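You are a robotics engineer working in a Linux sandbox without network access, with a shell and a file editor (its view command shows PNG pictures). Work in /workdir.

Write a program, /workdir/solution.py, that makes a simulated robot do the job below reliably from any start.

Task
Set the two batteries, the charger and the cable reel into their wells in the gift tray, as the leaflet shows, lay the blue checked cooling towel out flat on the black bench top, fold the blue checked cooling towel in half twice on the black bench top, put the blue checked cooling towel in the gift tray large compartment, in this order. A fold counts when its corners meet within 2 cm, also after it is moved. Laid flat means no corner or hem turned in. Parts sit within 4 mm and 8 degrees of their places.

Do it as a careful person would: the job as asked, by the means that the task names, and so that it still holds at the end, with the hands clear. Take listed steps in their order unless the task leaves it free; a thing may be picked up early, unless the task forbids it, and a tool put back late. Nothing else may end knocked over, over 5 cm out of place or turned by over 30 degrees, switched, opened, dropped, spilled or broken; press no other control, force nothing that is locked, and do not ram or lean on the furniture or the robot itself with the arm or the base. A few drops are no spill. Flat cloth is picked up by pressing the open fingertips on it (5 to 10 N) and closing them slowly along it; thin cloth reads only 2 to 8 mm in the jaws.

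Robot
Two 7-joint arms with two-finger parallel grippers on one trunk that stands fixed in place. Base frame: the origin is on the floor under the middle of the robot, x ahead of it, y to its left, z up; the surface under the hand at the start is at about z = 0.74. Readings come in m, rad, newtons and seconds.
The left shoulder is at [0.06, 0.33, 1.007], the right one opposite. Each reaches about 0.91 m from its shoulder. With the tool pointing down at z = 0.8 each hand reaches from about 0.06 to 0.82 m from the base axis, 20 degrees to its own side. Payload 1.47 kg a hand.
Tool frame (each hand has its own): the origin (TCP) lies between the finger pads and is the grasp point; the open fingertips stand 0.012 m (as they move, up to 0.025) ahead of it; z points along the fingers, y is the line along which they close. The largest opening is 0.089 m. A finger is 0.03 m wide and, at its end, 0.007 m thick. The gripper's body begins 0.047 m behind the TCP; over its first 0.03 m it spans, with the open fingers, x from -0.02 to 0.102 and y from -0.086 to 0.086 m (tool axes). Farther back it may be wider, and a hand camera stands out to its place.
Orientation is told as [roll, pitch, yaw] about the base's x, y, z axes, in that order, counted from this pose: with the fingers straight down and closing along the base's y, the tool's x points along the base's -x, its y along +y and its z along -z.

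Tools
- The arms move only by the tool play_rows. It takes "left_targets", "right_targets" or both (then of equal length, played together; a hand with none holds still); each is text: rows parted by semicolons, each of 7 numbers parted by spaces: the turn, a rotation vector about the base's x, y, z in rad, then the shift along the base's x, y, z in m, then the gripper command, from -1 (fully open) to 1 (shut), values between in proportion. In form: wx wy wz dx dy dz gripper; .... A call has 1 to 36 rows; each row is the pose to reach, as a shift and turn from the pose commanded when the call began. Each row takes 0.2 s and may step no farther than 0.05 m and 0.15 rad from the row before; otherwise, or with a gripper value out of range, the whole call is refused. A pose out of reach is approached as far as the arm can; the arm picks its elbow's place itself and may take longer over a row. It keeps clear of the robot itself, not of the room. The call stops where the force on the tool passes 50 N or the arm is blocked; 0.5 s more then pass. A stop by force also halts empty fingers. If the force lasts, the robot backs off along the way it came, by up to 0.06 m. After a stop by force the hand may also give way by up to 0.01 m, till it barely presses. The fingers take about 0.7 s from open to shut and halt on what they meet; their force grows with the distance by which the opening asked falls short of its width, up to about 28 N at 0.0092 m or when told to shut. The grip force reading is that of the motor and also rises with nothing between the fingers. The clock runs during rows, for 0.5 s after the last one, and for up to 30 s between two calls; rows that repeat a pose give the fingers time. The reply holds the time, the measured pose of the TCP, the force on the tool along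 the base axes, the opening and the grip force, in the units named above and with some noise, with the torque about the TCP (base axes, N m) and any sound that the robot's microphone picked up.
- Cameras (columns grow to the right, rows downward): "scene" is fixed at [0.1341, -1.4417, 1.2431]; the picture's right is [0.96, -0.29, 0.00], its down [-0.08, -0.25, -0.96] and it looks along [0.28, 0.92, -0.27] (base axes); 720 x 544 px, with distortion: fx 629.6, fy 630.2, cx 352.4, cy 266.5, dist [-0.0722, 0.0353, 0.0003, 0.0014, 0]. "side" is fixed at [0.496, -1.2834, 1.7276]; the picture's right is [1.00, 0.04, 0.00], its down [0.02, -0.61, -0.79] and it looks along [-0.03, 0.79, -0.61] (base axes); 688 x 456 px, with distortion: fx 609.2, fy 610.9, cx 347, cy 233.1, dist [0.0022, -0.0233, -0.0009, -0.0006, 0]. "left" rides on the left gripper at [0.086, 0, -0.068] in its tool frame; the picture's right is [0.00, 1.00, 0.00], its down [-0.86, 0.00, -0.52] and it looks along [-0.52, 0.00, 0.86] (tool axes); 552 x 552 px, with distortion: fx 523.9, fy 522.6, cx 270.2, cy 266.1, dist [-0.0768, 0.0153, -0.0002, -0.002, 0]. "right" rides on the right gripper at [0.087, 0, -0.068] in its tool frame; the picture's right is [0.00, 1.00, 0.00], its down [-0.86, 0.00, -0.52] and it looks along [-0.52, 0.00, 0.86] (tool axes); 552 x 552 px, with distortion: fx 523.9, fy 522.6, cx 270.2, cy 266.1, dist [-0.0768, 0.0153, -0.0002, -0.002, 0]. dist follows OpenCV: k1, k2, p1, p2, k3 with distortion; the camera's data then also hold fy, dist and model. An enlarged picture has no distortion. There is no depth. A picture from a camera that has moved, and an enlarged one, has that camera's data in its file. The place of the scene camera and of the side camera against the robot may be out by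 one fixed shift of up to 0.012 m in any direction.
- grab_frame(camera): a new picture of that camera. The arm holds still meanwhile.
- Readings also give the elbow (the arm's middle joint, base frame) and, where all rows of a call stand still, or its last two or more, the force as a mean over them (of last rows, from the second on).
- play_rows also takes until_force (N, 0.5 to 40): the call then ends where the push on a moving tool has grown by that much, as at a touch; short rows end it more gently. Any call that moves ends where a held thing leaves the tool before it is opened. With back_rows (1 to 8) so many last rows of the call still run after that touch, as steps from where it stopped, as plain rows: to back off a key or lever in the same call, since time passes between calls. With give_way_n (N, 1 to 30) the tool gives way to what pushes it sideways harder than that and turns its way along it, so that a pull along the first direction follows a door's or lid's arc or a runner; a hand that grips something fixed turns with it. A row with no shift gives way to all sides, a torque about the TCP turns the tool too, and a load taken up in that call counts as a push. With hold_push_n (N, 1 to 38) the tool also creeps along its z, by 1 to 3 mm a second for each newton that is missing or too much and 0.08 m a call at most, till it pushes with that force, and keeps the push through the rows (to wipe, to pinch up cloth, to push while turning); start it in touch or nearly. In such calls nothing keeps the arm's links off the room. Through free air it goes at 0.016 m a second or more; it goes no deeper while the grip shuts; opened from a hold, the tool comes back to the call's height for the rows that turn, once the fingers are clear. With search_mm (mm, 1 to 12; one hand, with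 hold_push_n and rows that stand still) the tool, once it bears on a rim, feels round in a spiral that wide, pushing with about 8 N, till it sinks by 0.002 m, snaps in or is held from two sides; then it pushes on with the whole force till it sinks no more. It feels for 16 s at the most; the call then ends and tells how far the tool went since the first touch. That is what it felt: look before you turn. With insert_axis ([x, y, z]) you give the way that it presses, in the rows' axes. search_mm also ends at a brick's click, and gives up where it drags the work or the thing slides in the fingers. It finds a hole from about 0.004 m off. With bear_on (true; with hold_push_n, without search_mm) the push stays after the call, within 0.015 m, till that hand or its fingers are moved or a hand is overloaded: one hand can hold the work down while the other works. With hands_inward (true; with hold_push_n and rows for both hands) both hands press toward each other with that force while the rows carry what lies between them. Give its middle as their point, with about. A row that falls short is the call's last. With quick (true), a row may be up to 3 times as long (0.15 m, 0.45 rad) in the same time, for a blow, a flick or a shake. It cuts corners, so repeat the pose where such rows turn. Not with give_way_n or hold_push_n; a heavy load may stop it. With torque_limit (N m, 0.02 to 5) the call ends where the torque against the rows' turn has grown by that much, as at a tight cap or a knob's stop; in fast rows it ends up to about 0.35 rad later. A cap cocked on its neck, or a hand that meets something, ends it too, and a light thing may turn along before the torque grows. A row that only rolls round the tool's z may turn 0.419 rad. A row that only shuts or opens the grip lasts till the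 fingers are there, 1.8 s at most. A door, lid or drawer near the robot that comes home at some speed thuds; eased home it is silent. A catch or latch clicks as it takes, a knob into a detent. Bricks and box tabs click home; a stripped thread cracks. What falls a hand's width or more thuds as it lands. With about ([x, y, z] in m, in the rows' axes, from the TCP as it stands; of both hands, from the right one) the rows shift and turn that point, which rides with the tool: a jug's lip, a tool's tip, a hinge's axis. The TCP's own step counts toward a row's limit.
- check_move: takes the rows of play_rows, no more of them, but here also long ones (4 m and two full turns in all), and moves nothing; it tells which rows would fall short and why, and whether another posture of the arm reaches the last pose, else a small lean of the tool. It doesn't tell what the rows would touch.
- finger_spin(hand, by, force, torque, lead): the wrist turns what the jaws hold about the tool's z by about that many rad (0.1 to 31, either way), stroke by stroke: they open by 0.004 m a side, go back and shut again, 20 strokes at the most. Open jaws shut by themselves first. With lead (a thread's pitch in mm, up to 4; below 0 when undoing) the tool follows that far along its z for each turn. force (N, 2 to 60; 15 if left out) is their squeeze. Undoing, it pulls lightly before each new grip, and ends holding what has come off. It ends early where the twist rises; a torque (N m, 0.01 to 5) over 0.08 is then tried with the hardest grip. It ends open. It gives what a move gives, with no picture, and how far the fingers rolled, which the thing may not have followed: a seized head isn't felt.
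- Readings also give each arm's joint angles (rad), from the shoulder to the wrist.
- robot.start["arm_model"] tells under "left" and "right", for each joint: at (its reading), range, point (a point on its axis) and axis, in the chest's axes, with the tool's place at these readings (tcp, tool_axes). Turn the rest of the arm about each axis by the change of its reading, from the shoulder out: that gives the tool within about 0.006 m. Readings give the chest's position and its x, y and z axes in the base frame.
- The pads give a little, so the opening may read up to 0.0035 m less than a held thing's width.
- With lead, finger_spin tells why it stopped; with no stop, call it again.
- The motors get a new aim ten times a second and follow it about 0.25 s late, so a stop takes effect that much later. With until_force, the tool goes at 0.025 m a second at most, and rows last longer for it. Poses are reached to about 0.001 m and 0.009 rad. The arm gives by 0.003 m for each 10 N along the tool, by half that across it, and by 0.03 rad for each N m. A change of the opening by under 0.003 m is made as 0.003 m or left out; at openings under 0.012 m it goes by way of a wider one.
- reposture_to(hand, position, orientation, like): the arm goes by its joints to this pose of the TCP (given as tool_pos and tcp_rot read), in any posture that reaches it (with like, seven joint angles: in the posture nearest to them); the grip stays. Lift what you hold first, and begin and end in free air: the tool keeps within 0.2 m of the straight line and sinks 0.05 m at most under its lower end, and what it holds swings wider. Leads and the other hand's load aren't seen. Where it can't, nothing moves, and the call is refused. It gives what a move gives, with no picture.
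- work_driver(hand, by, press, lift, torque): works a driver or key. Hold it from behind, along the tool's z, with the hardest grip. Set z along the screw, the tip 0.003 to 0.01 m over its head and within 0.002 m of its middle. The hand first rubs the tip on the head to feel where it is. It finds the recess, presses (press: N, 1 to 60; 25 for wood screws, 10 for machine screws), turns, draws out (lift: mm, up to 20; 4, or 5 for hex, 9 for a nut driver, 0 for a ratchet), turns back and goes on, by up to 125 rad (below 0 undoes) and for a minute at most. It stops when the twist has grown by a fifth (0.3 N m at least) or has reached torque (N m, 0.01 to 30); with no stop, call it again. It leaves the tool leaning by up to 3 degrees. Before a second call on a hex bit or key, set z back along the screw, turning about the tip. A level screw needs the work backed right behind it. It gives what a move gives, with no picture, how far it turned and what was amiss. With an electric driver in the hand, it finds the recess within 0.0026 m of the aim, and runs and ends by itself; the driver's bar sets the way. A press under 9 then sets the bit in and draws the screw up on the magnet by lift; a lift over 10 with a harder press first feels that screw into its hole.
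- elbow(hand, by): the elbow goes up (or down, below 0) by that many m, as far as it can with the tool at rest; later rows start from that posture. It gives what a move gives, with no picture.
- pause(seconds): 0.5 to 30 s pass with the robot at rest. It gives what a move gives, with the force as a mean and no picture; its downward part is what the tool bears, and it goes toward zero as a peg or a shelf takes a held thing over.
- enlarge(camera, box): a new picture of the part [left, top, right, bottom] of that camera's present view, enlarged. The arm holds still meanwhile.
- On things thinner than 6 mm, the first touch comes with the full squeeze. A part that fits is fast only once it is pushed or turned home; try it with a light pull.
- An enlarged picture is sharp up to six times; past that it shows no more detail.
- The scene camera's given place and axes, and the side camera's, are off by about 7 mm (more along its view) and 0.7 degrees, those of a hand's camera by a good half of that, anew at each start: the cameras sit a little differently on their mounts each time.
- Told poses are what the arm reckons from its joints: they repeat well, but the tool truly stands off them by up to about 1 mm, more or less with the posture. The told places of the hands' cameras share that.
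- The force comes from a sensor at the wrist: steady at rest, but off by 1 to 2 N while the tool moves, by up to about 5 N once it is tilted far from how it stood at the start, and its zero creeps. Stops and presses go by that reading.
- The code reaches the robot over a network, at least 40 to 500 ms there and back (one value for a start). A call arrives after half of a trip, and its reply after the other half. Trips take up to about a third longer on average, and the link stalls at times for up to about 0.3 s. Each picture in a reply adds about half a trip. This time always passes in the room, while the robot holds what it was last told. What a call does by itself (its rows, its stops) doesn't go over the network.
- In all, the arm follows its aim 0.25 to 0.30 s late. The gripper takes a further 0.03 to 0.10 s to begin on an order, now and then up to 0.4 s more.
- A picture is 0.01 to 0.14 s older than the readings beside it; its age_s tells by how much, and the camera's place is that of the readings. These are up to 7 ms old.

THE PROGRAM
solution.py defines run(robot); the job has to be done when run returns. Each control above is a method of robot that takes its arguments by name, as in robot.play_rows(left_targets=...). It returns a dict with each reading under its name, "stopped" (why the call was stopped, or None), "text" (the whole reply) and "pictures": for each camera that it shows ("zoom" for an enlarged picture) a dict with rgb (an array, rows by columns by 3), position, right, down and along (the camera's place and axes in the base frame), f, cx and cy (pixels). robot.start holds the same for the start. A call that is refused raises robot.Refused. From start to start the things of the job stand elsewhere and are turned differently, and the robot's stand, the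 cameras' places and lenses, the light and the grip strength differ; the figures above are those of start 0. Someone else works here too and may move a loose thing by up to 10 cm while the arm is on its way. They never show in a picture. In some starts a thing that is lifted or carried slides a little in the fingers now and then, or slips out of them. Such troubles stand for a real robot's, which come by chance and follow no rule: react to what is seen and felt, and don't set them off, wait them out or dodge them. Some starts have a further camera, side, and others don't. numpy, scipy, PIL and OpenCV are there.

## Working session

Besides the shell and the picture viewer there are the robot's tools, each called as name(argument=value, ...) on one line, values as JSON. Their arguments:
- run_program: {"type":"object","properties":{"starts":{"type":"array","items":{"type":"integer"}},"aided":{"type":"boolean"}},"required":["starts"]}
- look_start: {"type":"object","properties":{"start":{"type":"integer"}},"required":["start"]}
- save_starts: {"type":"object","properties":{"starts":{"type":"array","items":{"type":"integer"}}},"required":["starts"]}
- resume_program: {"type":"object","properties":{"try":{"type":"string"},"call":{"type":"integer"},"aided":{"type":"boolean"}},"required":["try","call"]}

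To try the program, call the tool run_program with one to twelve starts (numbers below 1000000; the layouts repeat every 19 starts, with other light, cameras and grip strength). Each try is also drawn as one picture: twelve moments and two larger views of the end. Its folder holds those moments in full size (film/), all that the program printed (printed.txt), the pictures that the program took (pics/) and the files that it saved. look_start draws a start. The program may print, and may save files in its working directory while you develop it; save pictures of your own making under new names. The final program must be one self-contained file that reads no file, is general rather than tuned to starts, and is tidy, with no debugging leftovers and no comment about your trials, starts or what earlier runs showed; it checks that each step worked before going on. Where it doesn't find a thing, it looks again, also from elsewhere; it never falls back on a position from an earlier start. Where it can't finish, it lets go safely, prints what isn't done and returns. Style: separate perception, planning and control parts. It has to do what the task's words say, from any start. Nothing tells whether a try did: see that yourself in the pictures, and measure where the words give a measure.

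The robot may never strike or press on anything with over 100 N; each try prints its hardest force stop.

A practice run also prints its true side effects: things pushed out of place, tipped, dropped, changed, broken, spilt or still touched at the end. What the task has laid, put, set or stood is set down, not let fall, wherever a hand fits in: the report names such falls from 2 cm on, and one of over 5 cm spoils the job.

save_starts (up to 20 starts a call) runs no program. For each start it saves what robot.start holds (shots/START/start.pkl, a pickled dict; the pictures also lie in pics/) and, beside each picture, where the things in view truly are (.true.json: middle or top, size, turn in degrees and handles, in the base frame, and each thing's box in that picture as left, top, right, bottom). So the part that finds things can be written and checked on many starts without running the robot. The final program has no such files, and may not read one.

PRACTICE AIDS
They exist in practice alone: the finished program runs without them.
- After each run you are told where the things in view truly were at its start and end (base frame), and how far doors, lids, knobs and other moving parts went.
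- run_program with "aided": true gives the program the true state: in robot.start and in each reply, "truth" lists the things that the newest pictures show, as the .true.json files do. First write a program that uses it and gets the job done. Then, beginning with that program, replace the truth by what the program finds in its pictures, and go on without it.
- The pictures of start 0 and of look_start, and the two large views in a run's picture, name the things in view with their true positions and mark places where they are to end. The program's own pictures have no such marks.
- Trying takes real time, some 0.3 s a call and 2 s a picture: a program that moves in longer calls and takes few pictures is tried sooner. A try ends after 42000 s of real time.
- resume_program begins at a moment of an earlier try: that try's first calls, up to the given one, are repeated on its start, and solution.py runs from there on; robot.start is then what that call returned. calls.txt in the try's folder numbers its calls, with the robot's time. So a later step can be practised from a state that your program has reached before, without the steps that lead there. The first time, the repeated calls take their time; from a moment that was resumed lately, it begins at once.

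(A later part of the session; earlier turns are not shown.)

```bash
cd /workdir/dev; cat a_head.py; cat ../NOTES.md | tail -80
```

```text
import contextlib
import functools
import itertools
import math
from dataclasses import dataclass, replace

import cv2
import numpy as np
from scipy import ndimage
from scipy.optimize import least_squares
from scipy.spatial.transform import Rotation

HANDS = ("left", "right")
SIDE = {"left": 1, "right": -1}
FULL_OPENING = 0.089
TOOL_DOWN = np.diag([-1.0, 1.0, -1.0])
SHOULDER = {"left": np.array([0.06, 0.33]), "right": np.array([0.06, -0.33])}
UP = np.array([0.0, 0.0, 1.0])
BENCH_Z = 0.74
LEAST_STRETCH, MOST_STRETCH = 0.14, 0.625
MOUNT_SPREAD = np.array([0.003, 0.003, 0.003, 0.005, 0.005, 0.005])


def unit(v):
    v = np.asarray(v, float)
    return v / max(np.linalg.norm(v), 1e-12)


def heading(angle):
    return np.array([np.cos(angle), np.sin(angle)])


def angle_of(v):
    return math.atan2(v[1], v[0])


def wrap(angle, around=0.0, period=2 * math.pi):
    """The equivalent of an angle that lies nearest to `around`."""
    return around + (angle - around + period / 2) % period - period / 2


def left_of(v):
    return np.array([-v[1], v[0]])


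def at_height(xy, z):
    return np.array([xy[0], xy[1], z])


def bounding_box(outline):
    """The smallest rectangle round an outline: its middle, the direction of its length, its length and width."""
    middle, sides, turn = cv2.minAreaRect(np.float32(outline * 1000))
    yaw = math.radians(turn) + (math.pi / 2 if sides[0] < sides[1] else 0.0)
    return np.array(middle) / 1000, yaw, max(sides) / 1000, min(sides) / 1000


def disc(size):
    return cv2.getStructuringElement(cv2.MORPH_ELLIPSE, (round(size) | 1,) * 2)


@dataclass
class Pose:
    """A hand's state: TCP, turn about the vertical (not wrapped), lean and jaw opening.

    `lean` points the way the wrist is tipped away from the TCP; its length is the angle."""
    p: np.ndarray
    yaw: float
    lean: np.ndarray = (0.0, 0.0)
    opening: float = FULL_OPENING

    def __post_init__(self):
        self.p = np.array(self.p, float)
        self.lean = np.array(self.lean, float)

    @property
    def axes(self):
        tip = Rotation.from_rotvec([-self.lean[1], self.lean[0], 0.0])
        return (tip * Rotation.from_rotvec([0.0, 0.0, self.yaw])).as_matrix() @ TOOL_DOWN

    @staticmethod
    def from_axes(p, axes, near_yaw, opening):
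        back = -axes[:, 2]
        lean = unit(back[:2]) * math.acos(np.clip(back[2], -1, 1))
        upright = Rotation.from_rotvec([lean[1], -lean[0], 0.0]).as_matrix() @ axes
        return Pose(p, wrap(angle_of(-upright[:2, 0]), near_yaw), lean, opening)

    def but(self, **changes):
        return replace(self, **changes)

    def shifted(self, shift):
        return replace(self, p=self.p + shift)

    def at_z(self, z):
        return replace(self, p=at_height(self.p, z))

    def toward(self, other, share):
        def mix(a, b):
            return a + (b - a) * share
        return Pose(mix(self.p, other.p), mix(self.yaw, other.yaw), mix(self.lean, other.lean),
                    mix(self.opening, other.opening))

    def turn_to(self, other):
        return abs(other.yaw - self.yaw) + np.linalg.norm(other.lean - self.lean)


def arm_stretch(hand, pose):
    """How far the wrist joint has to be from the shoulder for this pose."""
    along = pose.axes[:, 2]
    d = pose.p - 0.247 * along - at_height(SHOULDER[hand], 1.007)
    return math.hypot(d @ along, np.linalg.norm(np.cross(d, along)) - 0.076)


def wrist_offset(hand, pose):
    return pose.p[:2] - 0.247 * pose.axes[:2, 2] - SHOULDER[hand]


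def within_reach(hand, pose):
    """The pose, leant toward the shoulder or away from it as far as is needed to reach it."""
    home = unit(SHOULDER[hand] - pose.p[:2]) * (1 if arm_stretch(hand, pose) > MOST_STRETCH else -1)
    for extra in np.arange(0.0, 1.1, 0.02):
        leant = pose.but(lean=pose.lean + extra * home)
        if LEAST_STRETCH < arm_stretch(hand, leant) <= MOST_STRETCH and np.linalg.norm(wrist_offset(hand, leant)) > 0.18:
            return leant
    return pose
```

```bash
cd /workdir/dev; cat b_cloth.py
```

```text
# ---------------------------------------------------------------- perception: the towel

TOWEL_LONG, TOWEL_SHORT = 0.395, 0.295
FLAT, HALF, QUARTER = (TOWEL_SHORT, TOWEL_LONG), (0.148, TOWEL_LONG), (0.149, 0.2)  # depth and width on the bench
CHECK = 0.03
CLOTH_Z = BENCH_Z + 0.001


def find_bench_edge(view):
    """How far ahead the bench begins, as told by the brown strip along its edge. None if that is not seen."""
    ahead = np.arange(0.12, 0.6, 0.002)
    x, y = np.meshgrid(ahead, view.on_level(view.middle, BENCH_Z)[0, 1] + np.linspace(-0.1, 0.1, 51), indexing="ij")
    points = np.dstack([x, y, np.full(x.shape, BENCH_Z)])
    red, _, blue = np.moveaxis(view.sample(points), -1, 0)
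    brown = ndimage.uniform_filter1d(np.median((red - blue) / (red + blue + 10), axis=1), 3)
    ridge = (brown - np.maximum(np.roll(brown, 6), np.roll(brown, -6))) * (view.shows(points, 15).mean(axis=1) > 0.7)
    return ahead[ridge.argmax()] if ridge.max() > 0.05 else None


@dataclass(eq=False)
class Corner:
    """A corner of the towel's outline. `blunt` is how much of its tip is missing (m)."""
    p: np.ndarray
    inward: np.ndarray
    blunt: float = 0.0
    score: float = 0.0

    @property
    def edges(self):
        """The directions in which its two edges leave it, counter-clockwise."""
        return np.array([heading(angle_of(self.inward) + turn) for turn in (-math.pi / 4, math.pi / 4)])

    def gap_to(self, other):
        return np.linalg.norm(self.p - other.p)


@dataclass
class Shape:
    """The four-sided figure that an outline follows, counter-clockwise from its near right corner.

    `ragged` is how far the outline strays from its sides, away from the corners."""
    corners: list
    ragged: float

    @property
    def points(self):
        return np.array([corner.p for corner in self.corners])

    @property
    def middle(self):
        return self.points.mean(axis=0)

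    @property
    def sides(self):
        return np.linalg.norm(np.roll(self.points, -1, axis=0) - self.points, axis=1)

    def middle_of(self, side):
        """The middle of a side, facing inward."""
        index = ("right", "far", "left", "near").index(side)
        a, b = self.points[index], self.points[(index + 1) % 4]
        return Corner((a + b) / 2, left_of(unit(b - a)))

    def is_like(self, size, slack=0.012):
        """Whether it is a neat rectangle of this depth and width."""
        return np.abs(self.sides - size * 2).max() < slack and self.ragged < 0.8 * slack


def fit_line(points):
    """A point on the best line through some points, its direction from first to last, and the scatter."""
    middle = points.mean(axis=0)
    _, spread, axes = np.linalg.svd(points - middle, full_matrices=False)
    return middle, axes[0] * np.sign(axes[0] @ (points[-1] - points[0])), spread[1] / math.sqrt(len(points))


def crossing(a, along_a, b, along_b):
    return a + along_a * ((b - a) @ left_of(along_b)) / (along_a @ left_of(along_b))


class Sheet:
    """The towel as one picture shows it, mapped onto a level plane. `allowed` tells where it may lie."""
    SPACING = 0.002

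    def __init__(self, view, allowed, z=CLOTH_Z):
        self.view, self.z = view, z
        middle = view.on_level(view.middle, z)[0]
        self.cell = max(np.linalg.norm(at_height(middle, z) - view.centre) / 480, 0.0005)
        self.origin = middle - 340 * self.cell
        grid = self.origin + self.cell * np.stack(np.meshgrid(np.arange(680), np.arange(680)), axis=-1)
        grid = np.dstack([grid, np.full(grid.shape[:2], z)])
        self.rgb = cv2.GaussianBlur(view.sample(grid), (0, 0), 0.8)
        self.known = view.shows(grid) & allowed(grid)
        self.blueness = (self.rgb[..., 2] - self.rgb[..., 0]) / (self.rgb[..., 2] + self.rgb[..., 0] + 20)
        self.mask = self._segment()
        self.area = self.mask.sum() * self.cell ** 2
        self.outline, self.sure = self._trace()

    def _segment(self):
        blue = self.known & (self.blueness > 0.17) & (self.rgb[..., 2] > 50)
        if blue.sum() < 100:
            return np.zeros_like(blue)
        light = self.rgb[..., 2]
        size = round(0.07 / self.cell) | 1
        near = cv2.dilate(blue.astype(np.uint8), np.ones((size, size))) > 0
        ground = np.median(light[self.known & ~near]) if (self.known & ~near).any() else 40.0
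        level = ground + 0.4 * (np.median(light[blue]) - ground)
        mask = self.known & near & ((light > level) | (self.blueness > 0.12) & (light > (level + ground) / 2))
        labels, count = ndimage.label(cv2.morphologyEx(mask.astype(np.uint8), cv2.MORPH_OPEN, np.ones((3, 3))))
        if not count:
            return np.zeros_like(blue)
        return ndimage.binary_fill_holes(labels == 1 + np.argmax(ndimage.sum(blue, labels, range(1, count + 1))))

    def _trace(self):
        """The outline, counter-clockwise at even spacing, and where it is not just the end of the view."""
        contours, _ = cv2.findContours(self.mask.astype(np.uint8), cv2.RETR_EXTERNAL, cv2.CHAIN_APPROX_NONE)
        if self.area < 4e-4:
            return np.zeros((0, 2)), np.zeros(0, bool)
        cells = max(contours, key=len).reshape(-1, 2)[::-1]
        points = self.origin + self.cell * ndimage.gaussian_filter1d(cells.astype(float), 1.0, axis=0, mode="wrap")
        run = np.concatenate([[0], np.cumsum(np.linalg.norm(np.diff(points, axis=0), axis=1))])
        at = np.arange(0, run[-1], self.SPACING)
        outline = np.column_stack([np.interp(at, run, points[:, k]) for k in (0, 1)])
        return outline, self.value(cv2.erode(self.known.astype(np.uint8), np.ones((7, 7))), outline) > 0

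    def lies_as(self, other):
        return np.linalg.norm(self.outline.mean(axis=0) - other.outline.mean(axis=0)) < 0.003

    def covers(self, p):
        return self.value(ndimage.uniform_filter(self.mask.astype(float), round(0.012 / self.cell)), p) > 0.5

    def value(self, image, points):
        cells = np.clip(np.round((np.asarray(points) - self.origin) / self.cell).astype(int), 0, len(image) - 1)
        return image[cells[..., 1], cells[..., 0]]

    def check_waves(self, p, first, second, size=CHECK):
        """The check's waves along two directions in a square patch: size near 1 where it lies flat and square."""
        steps = np.arange(0.002, 0.002 + size, 0.001) + 0.0005
        patch = self.value(self.blueness, p + steps[:, None, None] * first + steps[:, None] * second)
        patch = (patch - patch.mean()) / (patch.std() + 1e-3)
        wave = np.exp(-2j * math.pi * steps / CHECK)
        return 2.3 * np.array([(patch.mean(axis=1) * wave).mean(), (patch.mean(axis=0) * wave).mean()]) * math.sqrt(2)

    def corner_at(self, index, skip, span):
        """The corner formed by the outline's stretches before and after a point, if they are square."""
        lines = []
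        for way in (1, -1):
            at = (index + way * np.arange(round(skip / self.SPACING), round(span / self.SPACING) + 1)) % len(self.outline)
            if not self.sure[at].all():
                return None
            lines.append(fit_line(self.outline[at]))
        (a, first, rough_a), (b, second, rough_b) = lines
        skew = wrap(angle_of(second) - angle_of(first) - math.pi / 2)
        if abs(skew) > 0.4 or max(rough_a, rough_b) > 0.0015:
            return None
        p, inward = crossing(a, first, b, second), unit(first + second)
        score = np.abs(self.check_waves(p, first, second)).min() - 1.2 * abs(skew) - 250 * max(rough_a, rough_b)
        return Corner(p, inward, self.bluntness(p, inward), score)

    def bluntness(self, p, inward):
        offsets = self.outline - p
        return max(0.0, np.min(offsets[np.linalg.norm(offsets, axis=1) < 0.06] @ inward, initial=0.06))

    def corners(self):
        """The outline's square corners at which the check runs with both edges, best first."""
        count, found = len(self.outline), []
        if count < 60:
            return []
        before, after = self.outline - np.roll(self.outline, 15, axis=0), np.roll(self.outline, -15, axis=0) - self.outline
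        turn = np.arctan2(before[:, 0] * after[:, 1] - before[:, 1] * after[:, 0], np.sum(before * after, axis=1))
        for index in np.flatnonzero(turn > 0.7)[::2]:
            for skip, span, handicap in ((0.005, 0.03, 0.1), (0.006, 0.05, 0.0), (0.02, 0.06, 0.1)):
                corner = self.corner_at(index, skip, span)
                if corner and corner.blunt < 0.03:
                    found.append(replace(corner, score=corner.score - handicap))
        found.sort(key=lambda corner: -corner.score)
        best = []
        for corner in found:
            if corner.score > -0.2 and all(np.linalg.norm(corner.p - other.p) > 0.025 for other in best):
                best.append(corner)
        return best

    def corner_near(self, guess):
        """The outline's corner that matches a guess, or else the guess."""
        return next((corner for corner in self.corners if corner.score > 0.4 and corner.gap_to(guess) < 0.015
                     and corner.inward @ guess.inward > 0.9), guess)

    def corner_phases(self):
        """For each corner of the flat towel, the phases with which the check's waves leave it along its edges."""
        points, sides = self.shape.points, []
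        for a, b in zip(points, np.roll(points, -1, axis=0)):
            along = unit(b - a)
            sides.append(np.mean([self.check_waves(a + along * at, along, left_of(along), 2 * CHECK)[1]
                                  for at in np.arange(CHECK, np.linalg.norm(b - a) - 3 * CHECK, CHECK)]))
        return [np.angle([sides[k - 1], sides[k]]) for k in range(4)]

    def corner_by_check(self, guess, phases):
        """Where, within half a check of a guess, the top layer's check has its corner. A bent tip does not affect this."""
        corner, skip = guess, 0.014
        for _ in range(2):
            middle = corner.p + (skip + CHECK) * corner.edges.sum(axis=0)
            turned = [Corner(middle, heading(angle_of(guess.inward) + turn)) for turn in np.arange(-0.25, 0.26, 0.01)]
            waves = [self.check_waves(middle - CHECK * c.edges.sum(axis=0), *c.edges, 2 * CHECK) for c in turned]
            best, wave = max(zip(turned, waves), key=lambda pair: np.abs(pair[1]).sum())
            depth = wrap(CHECK + (np.angle(wave) - phases) * CHECK / (2 * math.pi), best.edges @ (middle - guess.p), CHECK)
            corner = Corner(middle - depth @ best.edges, best.inward, score=np.abs(wave).min())
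        return corner

    def edge_near(self, p, across, along):
        """How far `across` from a point the cloth begins, on a short stretch `along` from there. This also holds in the tray."""
        steps = np.arange(-0.035, 0.025, 0.0005)
        points = p + steps[:, None, None] * across + np.arange(0.012, 0.047, 0.001)[:, None] * along
        blue = np.percentile(self.value(self.blueness, points), 65, axis=1)
        ground = max(blue[:6].mean(), 0.0)
        return steps[np.argmax(blue > ground + 0.3 * (np.percentile(blue[-60:], 15) - ground) + 0.02)]

    def outermost(self, corner):
        """The corner that the edges of all layers together make near a given one."""
        depths = [self.edge_near(corner.p, *edges) for edges in (corner.edges, corner.edges[::-1])]
        return Corner(corner.p + depths @ corner.edges, corner.inward)

    def stack_at(self, guess, phases, edge, checks):
        """At a corner where layers lie on each other: the top layer's corner and the outermost one.

        The top layer's check is followed along one `edge` from some `checks` away, where its crease keeps it in place."""
        outer = self.outermost(self.outermost(guess))
        along, across = outer.edges[edge], outer.edges[1 - edge]
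        start = outer.p + (checks * CHECK + 0.007) * along
        top = replace(outer, p=start + (self.edge_near(start, across, along) + 0.003) * across)
        for _ in range(checks):
            top = self.corner_by_check(top, phases)
            top.p -= CHECK * top.edges[edge]
        return self.corner_by_check(top, phases), outer

    def tip_at(self, p):
        """The outline's point `p` as a corner that faces the cloth around it."""
        cloth = self.origin + self.cell * np.argwhere(self.mask)[::7, ::-1]
        return Corner(p, unit((cloth[np.linalg.norm(cloth - p, axis=1) < 0.05] - p).sum(axis=0)))

    def tip_farthest_from(self, p):
        tip = self.tip_at(self.outline[np.argmax(np.linalg.norm(self.outline - p, axis=1))])
        return next((corner for corner in self.corners if corner.score > 0.6 and corner.gap_to(tip) < 0.02), tip)

    def shape(self):
        """The four-sided figure that fits the outline, or None where that is nothing like a rectangle."""
        if len(self.outline) < 60:
            return None
        box = cv2.minAreaRect(np.float32(self.outline * 1000))
        if self.area < 0.75e-6 * box[1][0] * box[1][1]:
            return None
        points = cv2.boxPoints(box).astype(float) / 1000
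        points = points[np.argsort([angle_of(p - points.mean(axis=0)) for p in points])]
        for band in (0.04, 0.012, 0.006):
            lines, ragged = [], 0.0
            for a, b in zip(points, np.roll(points, -1, axis=0)):
                along, off = ((self.outline - a) @ np.column_stack([unit(b - a), left_of(unit(b - a))])).T
                beside = (along > 0.022) & (along < np.linalg.norm(b - a) - 0.022) & (off < 0.06)
                near = np.flatnonzero(beside & (np.abs(off) < band))
                if len(near) < 12:
                    return None
                lines.append(fit_line(self.outline[near[np.argsort(along[near])]])[:2])
                ragged = max(ragged, np.abs(off[beside]).max())
            points = np.array([crossing(*lines[k - 1], *lines[k]) for k in range(4)])
        inwards = [unit(lines[k][1] - lines[k - 1][1]) for k in range(4)]
        return Shape([Corner(p, inward, self.bluntness(p, inward)) for p, inward in zip(points, inwards)], ragged)


def blue_cloth(view, tray):
    """Points on the towel's blue checks. Unlike a Sheet, this also holds on the light ground of the tray."""
    cells = np.stack(np.meshgrid(np.arange(-150, 151), np.arange(-150, 151)), axis=-1)
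    points = view.on_level(view.middle, BENCH_Z)[0] + 0.002 * cells
    points = np.dstack([points, np.full(points.shape[:2], TRAY_FLOOR + 0.005)])
    red, _, blue = np.moveaxis(view.sample(points, cv2.GaussianBlur(view.rgb, (0, 0), 1.2)), -1, 0)
    among_wells = tray.covers(points, 0.01) & (tray.local(points)[..., 1] < DIVIDER_Y - 0.004)
    mask = (blue - red > 0.1 * (blue + red + 40)) & view.shows(points) & ~among_wells & ~tray.in_leaflet_zone(points)
    mask = cv2.morphologyEx(mask.astype(np.uint8), cv2.MORPH_OPEN, disc(3))
    labels, count = ndimage.label(cv2.morphologyEx(mask, cv2.MORPH_CLOSE, disc(13)))
    return max((points[labels == label][:, :2] for label in range(1, count + 1)), key=len, default=np.zeros((0, 2)))


def is_folded_twice(cloth):
    if len(cloth) < 1000:
        return False
    _, _, length, width = bounding_box(cloth)
    return -0.025 < length - QUARTER[1] < 0.022 and -0.025 < width - QUARTER[0] < 0.022


def room_in_compartment(cloth, tray):
    """How far the towel stays clear of the large compartment's walls; below 0 where it reaches over them."""
    return np.min(COMPARTMENT_HALF - np.abs(tray.local(cloth) - [0.0, COMPARTMENT_Y]))


def leading_corner(cloth, near):
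    """The corner of a folded towel that is nearest to a place, and the bearing of the diagonal toward it."""
    middle, lie, length, width = bounding_box(cloth)
    along, across = (way * np.sign(way @ (near - middle)) for way in (heading(lie), left_of(heading(lie))))
    diagonal = along * length + across * width
    return Corner(middle + diagonal / 2, -unit(along + across)), angle_of(diagonal)
```

```bash
cd /workdir/dev; cat c_cloth.py
```

```text
# ---------------------------------------------------------------- planning: the towel

HANGING = math.hypot(TOWEL_LONG, TOWEL_SHORT)
PACKED_BEARING = -math.atan2(*QUARTER)  # of the folded towel's diagonal toward its closed corner, in the tray


@dataclass
class WorkArea:
    """The free part of the bench, left of the tray, where the towel is laid out with its long edges across."""
    edge: float
    tray: Tray

    @property
    def right(self):
        return self.tray.centre[1] + TRAY_HALF[1]

    @property
    def near(self):
        return max(self.edge + 0.03, 0.275)

    @property
    def far(self):
        return self.near + TOWEL_SHORT

    @property
    def middle(self):
        """As far from the tray and the leaflet as the right arm's reach to the towel's corners and middle allows."""
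        x, y = SHOULDER["right"]
        in_reach = min(y + aside + math.sqrt(max(0.68 ** 2 - (ahead - x) ** 2, 0.0))
                       for ahead, aside in ((self.far, TOWEL_LONG / 2), (self.near + TOWEL_SHORT / 2, 0.0)))
        return max(np.clip(in_reach, self.right + 0.24, self.right + 0.35), 0.03)

    @property
    def centre(self):
        return np.array([self.far - TOWEL_SHORT / 2, self.middle])

    def shows_bench(self, view, points):
        """Which points on the bench are hidden by neither the tray nor the leaflet."""
        free = points[..., 0] > self.edge + 0.002
        for height in (0.0, 0.03, 0.1, 0.2):
            above = points + (view.centre - points) * height / (view.centre[2] - BENCH_Z)
            free &= ~self.tray.covers(above, 0.004) if height < 0.05 else True
            free &= ~self.tray.in_leaflet_zone(above)
        return free


def tip_pose(hand, xy, height, yaw, lean=(0.0, 0.0), opening=0.0):
    """The pose that has the fingertips at this height over a spot on the bench."""
    tips, lead = at_height(xy, BENCH_Z + height), fingertip_lead(opening)
    pose = within_reach(hand, Pose(tips + lead * UP, yaw, lean, opening))
    return pose.but(p=tips - lead * pose.axes[:, 2])


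def tips_of(pose):
    """Where the fingertips are, with their height counted from the bench."""
    return pose.p + fingertip_lead(pose.opening) * pose.axes[:, 2] - BENCH_Z * UP


def jaw_yaw(hand, spot, turn=0.0):
    """The yaw that sets the jaws across the cloth's edge and leaves the wrist most play for a turn."""
    return wrap(angle_of(spot.inward) + math.pi / 2, middle_yaw(hand, spot.p) - turn / 2, math.pi)


def leading_yaw(hand, spot):
    """The yaw that has the inner finger on the side from which the wrist can make every turn of a lay."""
    middle = middle_yaw(hand, spot.p)
    return np.clip(wrap(angle_of(spot.inward) - math.pi / 2, middle), middle - 2.8, middle + 2.8)


@dataclass
class Grip:
    """A way to pinch cloth: the inner finger holds it down while the outer one sweeps its edge up into a loop.

    `depth` is how far inside the edge the inner finger stands, `thick` how thick the cloth lies there,
    and `slide` how far that finger first pushes the top layers on."""
    opening: float
    depth: float
    push: float
    thick: float
    slide: float = 0.0

    def pose(self, hand, spot, yaw, opening, height):
        lean = -self.thick / (max(opening, 0.018) + 0.007)
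        return tip_pose(hand, spot.p + spot.inward * (self.depth - opening / 2), height, yaw, lean * spot.inward, opening)

    def start(self, hand, spot, yaw):
        return self.pose(hand, spot, yaw, self.opening, 0.005 + self.thick)

    def levelled(self, lever):
        """The grip tipped toward the finger that bears less, given how far inward of their middle the load acts."""
        return replace(self, thick=self.thick + (0.0006 + 0.1 * self.thick) * np.clip((lever - 0.007) / 0.02, -1, 1))

    def closing(self, hand, spot, yaw, height):
        return [self.pose(hand, replace(spot, p=spot.p + self.slide * min(1.0, 2 * share) * spot.inward), yaw, opening,
                          height + 0.0005 * (opening - self.opening) / self.opening)
                for share, opening in np.linspace([0.0, self.opening], [1.0, 0.01 + self.thick], 7)[1:]]


CORNER_GRIP = Grip(0.05, 0.032, 7, 0.0008)
TIP_GRIP = Grip(0.04, 0.022, 5, 0.0008)  # takes a tip that stands up by its faces
TWO_LAYER_GRIP = Grip(0.06, 0.044, 9, 0.002)
FOUR_LAYER_GRIP = Grip(0.056, 0.034, 9, 0.004, slide=0.012)  # without the slide, the lower layers hang slack and lag
PLEAT_GRIP = Grip(0.045, 0.0225, 7, 0.0)  # both fingers on the cloth: it takes the top layer only
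SMOOTHING_GRIP = Grip(0.014, 0.066, 3, -0.003)  # the inner finger bears, the outer one passes just over the cloth


def smoothing_path(hand, corner, shift, height):
    """The poses that slide the top layer by a shift, hold it there and pass the outer finger over its corner."""
    grip, yaw = replace(SMOOTHING_GRIP, depth=max(SMOOTHING_GRIP.depth, 2 * corner.blunt + 0.028)), jaw_yaw(hand, corner)
    stations = [(share, grip.opening) for share in np.linspace(0, 1, 6)]
    stations += [(1.0, opening) for opening in np.linspace(grip.opening, 0.086, 11)[1:]]
    return [grip.pose(hand, replace(corner, p=corner.p + share * shift), yaw, opening, height) for share, opening in stations]


def brushing_plan(corner):
    """For the towel folded twice, with this open corner: where the left hand holds it, and the right hand's strokes."""
    def at(depth, across):
        return corner.p + [depth, across] @ corner.edges

    across = corner.edges[1]
    hold = tip_pose("left", at(0.074, 0.16), 0.012, wrap(angle_of(-across), 1.5 * math.pi), 0.45 * across, 0.08)
    strokes = [(at(0.074, 0.085), at(0.074, -0.015)), (at(0.122, 0.09), at(0.122, -0.015)), (at(0.05, 0.085), at(0.0, -0.012))]
    return hold, strokes


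def offset_to_lower(top, outer, noted=None):
    """How far the top layer's corner has to go to lie on the lower one, which was `noted` before it was covered.

    What shows beyond the noted corner may be a layer in between, so the top one goes only half way there."""
    showing = outer.edges @ (outer.p - top.p)
    lower = outer.edges @ (noted.p - top.p) if noted else np.minimum(showing, 0.0)
    return np.where(showing < -0.003, (showing + np.maximum(lower, showing)) / 2 + 0.001, np.maximum(lower, 0.0)) @ outer.edges


def bearing_point(load, pose):
    """Where, counted from between the fingertips, a load on them (force, torque about the TCP) acts."""
    moment = load[3:] - np.cross(fingertip_lead(pose.opening) * pose.axes[:, 2], load[:3])
    return left_of(moment[:2]) / max(load[2], 2.0)


def can_pinch(hand, spot, tray, grip=CORNER_GRIP):
    """Whether the hand reaches the spot upright, and its fingers find level ground there."""
    pose = grip.start(hand, spot, jaw_yaw(hand, spot))
    fingers = pose.p[:2] + np.array([[x, y] for x in np.linspace(-0.018, 0.018, 19) for y in np.linspace(-0.045, 0.045, 46)]
                                    ) @ np.array([left_of(spot.inward), spot.inward])
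    return np.linalg.norm(pose.lean) < grip.thick / grip.opening + 0.025 and tray.ground_under(fingers).max() <= TRAY_FLOOR


def pleat_spot(cloth, tray):
    """A hand and a place well inside the towel's outline where it can pinch."""
    outline = np.float32(cv2.convexHull(np.float32(cloth)))
    for p in sorted(cloth[::23], key=lambda p: -cv2.pointPolygonTest(outline, tuple(p), True)):
        for hand in sorted(HANDS, key=lambda hand: np.linalg.norm(p - SHOULDER[hand])):
            spot = Corner(p, heading(tray.yaw))
            if can_pinch(hand, spot, tray, PLEAT_GRIP):
                return hand, spot
    return None, None


def side_by_side(xy, height, span, yaws):
    return {hand: tip_pose(hand, (xy[0], xy[1] + SIDE[hand] * span / 2), height, yaws[hand]) for hand in HANDS}


def as_paths(stations):
    return {hand: [poses[hand] for poses in stations] for hand in stations[0]}


def laying_line(start, end, length):
    """Places and heights along which a hanging cloth is laid down, dragging its lower end a little."""
    way = unit(end - start)
    return [(start, length + 0.03), (end - way * length, length - 0.01), (end - way * 0.03, 0.04), (end, 0.006)]


def fold_arc(hand, start, goal, turn, lean, rise, end_height):
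    """The poses that take a held edge over to its goal, too low to lift the crease."""
    stations = ((0.06, 0.3 * rise, 0.0), (0.25, 0.8 * rise, 0.3), (0.5, rise, 0.6), (0.75, 0.8 * rise, 0.9),
                (0.92, 0.35 * rise, 1.0), (1.0, end_height, 1.0))
    origin = tips_of(start)[:2]
    return [tip_pose(hand, origin + (goal - origin) * share, height, start.yaw + turn * min(1.0, share / 0.9), lean * tip)
            for share, height, tip in stations]


def trailer_track(hand, first, bearing, last, final):
    """The places and bearings of a grip that tows a trailer between two states, steering as gently as its reach allows."""
    shares, drawbar = np.linspace(0, 1, 80), 0.14

    def track(values):
        steering, step = np.interp(shares, [0.0, 0.06, 0.25, 0.42, 0.6, 0.8, 1.0], [0.0, *values[1:]]), values[0] / len(shares)
        bearings = bearing + np.cumsum(step * np.sin(steering) / drawbar)
        return first + step * np.cumsum(heading(bearings + steering).T, axis=0), bearings, steering

    def costs(values):
        places, bearings, steering = track(values)
        too_far = np.maximum(np.linalg.norm(places - SHOULDER[hand], axis=1) - 0.71, 0.0)
        return np.concatenate([2000 * (places[-1] - last), [200 * (bearings[-1] - final), 10 * values[0]], 100 * too_far,
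                               steering ** 3 * np.where(steering > 0, 4.0, 1.0)])

    turn = np.clip(-1.5 * (bearing + 1.6), -1.0, 0.3)
    guess = [np.linalg.norm(last - first) + 0.1 * abs(bearing - final), turn, turn, turn, 0.0, 0.5, 0.5]
    values = least_squares(costs, guess, bounds=([0.0] + [-1.5] * 6, [1.5] * 7)).x
    return *track(values)[:2], values[0]


def towing_path(hand, start, bearing, tray):
    """The poses that tow the folded towel by its closed corner into the large compartment.

    Its edges stay taut only while it is steered gently and kept low; else its layers shift or its sides curl under."""
    last, final = tray.points([0.078, -0.013, 0.0])[:2], tray.yaw + PACKED_BEARING - 0.04
    places, bearings, length = trailer_track(hand, tips_of(start)[:2], bearing, last, final)
    poses, count = [], len(places)
    for k in np.linspace(0, count - 1, 2 + round(length / 0.018)).round().astype(int)[1:]:
        run, left = length * (k + 1) / count, length * (count - 1 - k) / count
        off_tray = np.max(np.abs(tray.local(places[k])) - TRAY_HALF)
        height = min(np.interp(off_tray, [0.04, 0.11], [0.065, 0.02]), 0.03 + 0.35 * left, 0.025 + 0.7 * run)
        lean = min(4.0 * height, run / 0.3) * heading(bearings[k])
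        poses.append(tip_pose(hand, places[k], height, start.yaw + bearings[k] - bearing, lean))
    return poses


def centring_path(hand, cloth, tray):
    """The poses in which both fingers, pressing on the folded towel, slide it to the middle of the large compartment."""
    middle, lie, _, _ = bounding_box(cloth)
    goal, turn = tray.points([0.0, COMPARTMENT_Y, 0.0])[:2], wrap(tray.yaw - lie, 0.0, math.pi)
    yaw = jaw_yaw(hand, Corner(middle, heading(lie)))
    return [tip_pose(hand, middle + share * (goal - middle), 0.014, yaw + share * turn, opening=0.07) for share in np.linspace(0, 1, 9)]


def near_corners(sheet, area):
    """The two corners at the ends of the near long edge, by hand, if they are to be seen."""
    corners = [corner for corner in sheet.corners if corner.score > 0.6]
    if sheet.shape and sheet.area > 0.8 * TOWEL_LONG * TOWEL_SHORT:
        corners += [corner for corner in sheet.shape.corners if corner.blunt < 0.02]
    for left, right in itertools.permutations(corners, 2):
        across = angle_of(left.p - right.p)
        if (abs(left.gap_to(right) - TOWEL_LONG + 0.02) < 0.04 and math.sin(across) > 0.3
                and left.inward @ heading(across - 2.36) > 0.9 and right.inward @ heading(across - 0.79) > 0.9
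                and can_pinch("left", left, area.tray) and can_pinch("right", right, area.tray)):
            return {"left": left, "right": right}
    return None


def lies_on_top(sheet, corner):
    """Whether, of a towel folded along a diagonal, the half with its near right corner is the upper one."""
    along = heading(angle_of(corner.inward) + math.pi / 4)
    other = heading(angle_of(along) - 0.29)
    overlap = corner.p + 0.15 * along - 0.08 * left_of(along)
    strengths = [np.abs(sheet.check_waves(overlap - 0.045 * (way - left_of(way)), way, -left_of(way), 0.09)).sum()
                 for way in (along, other)]
    note("on top", strengths)
    return strengths[0] > strengths[1]
```

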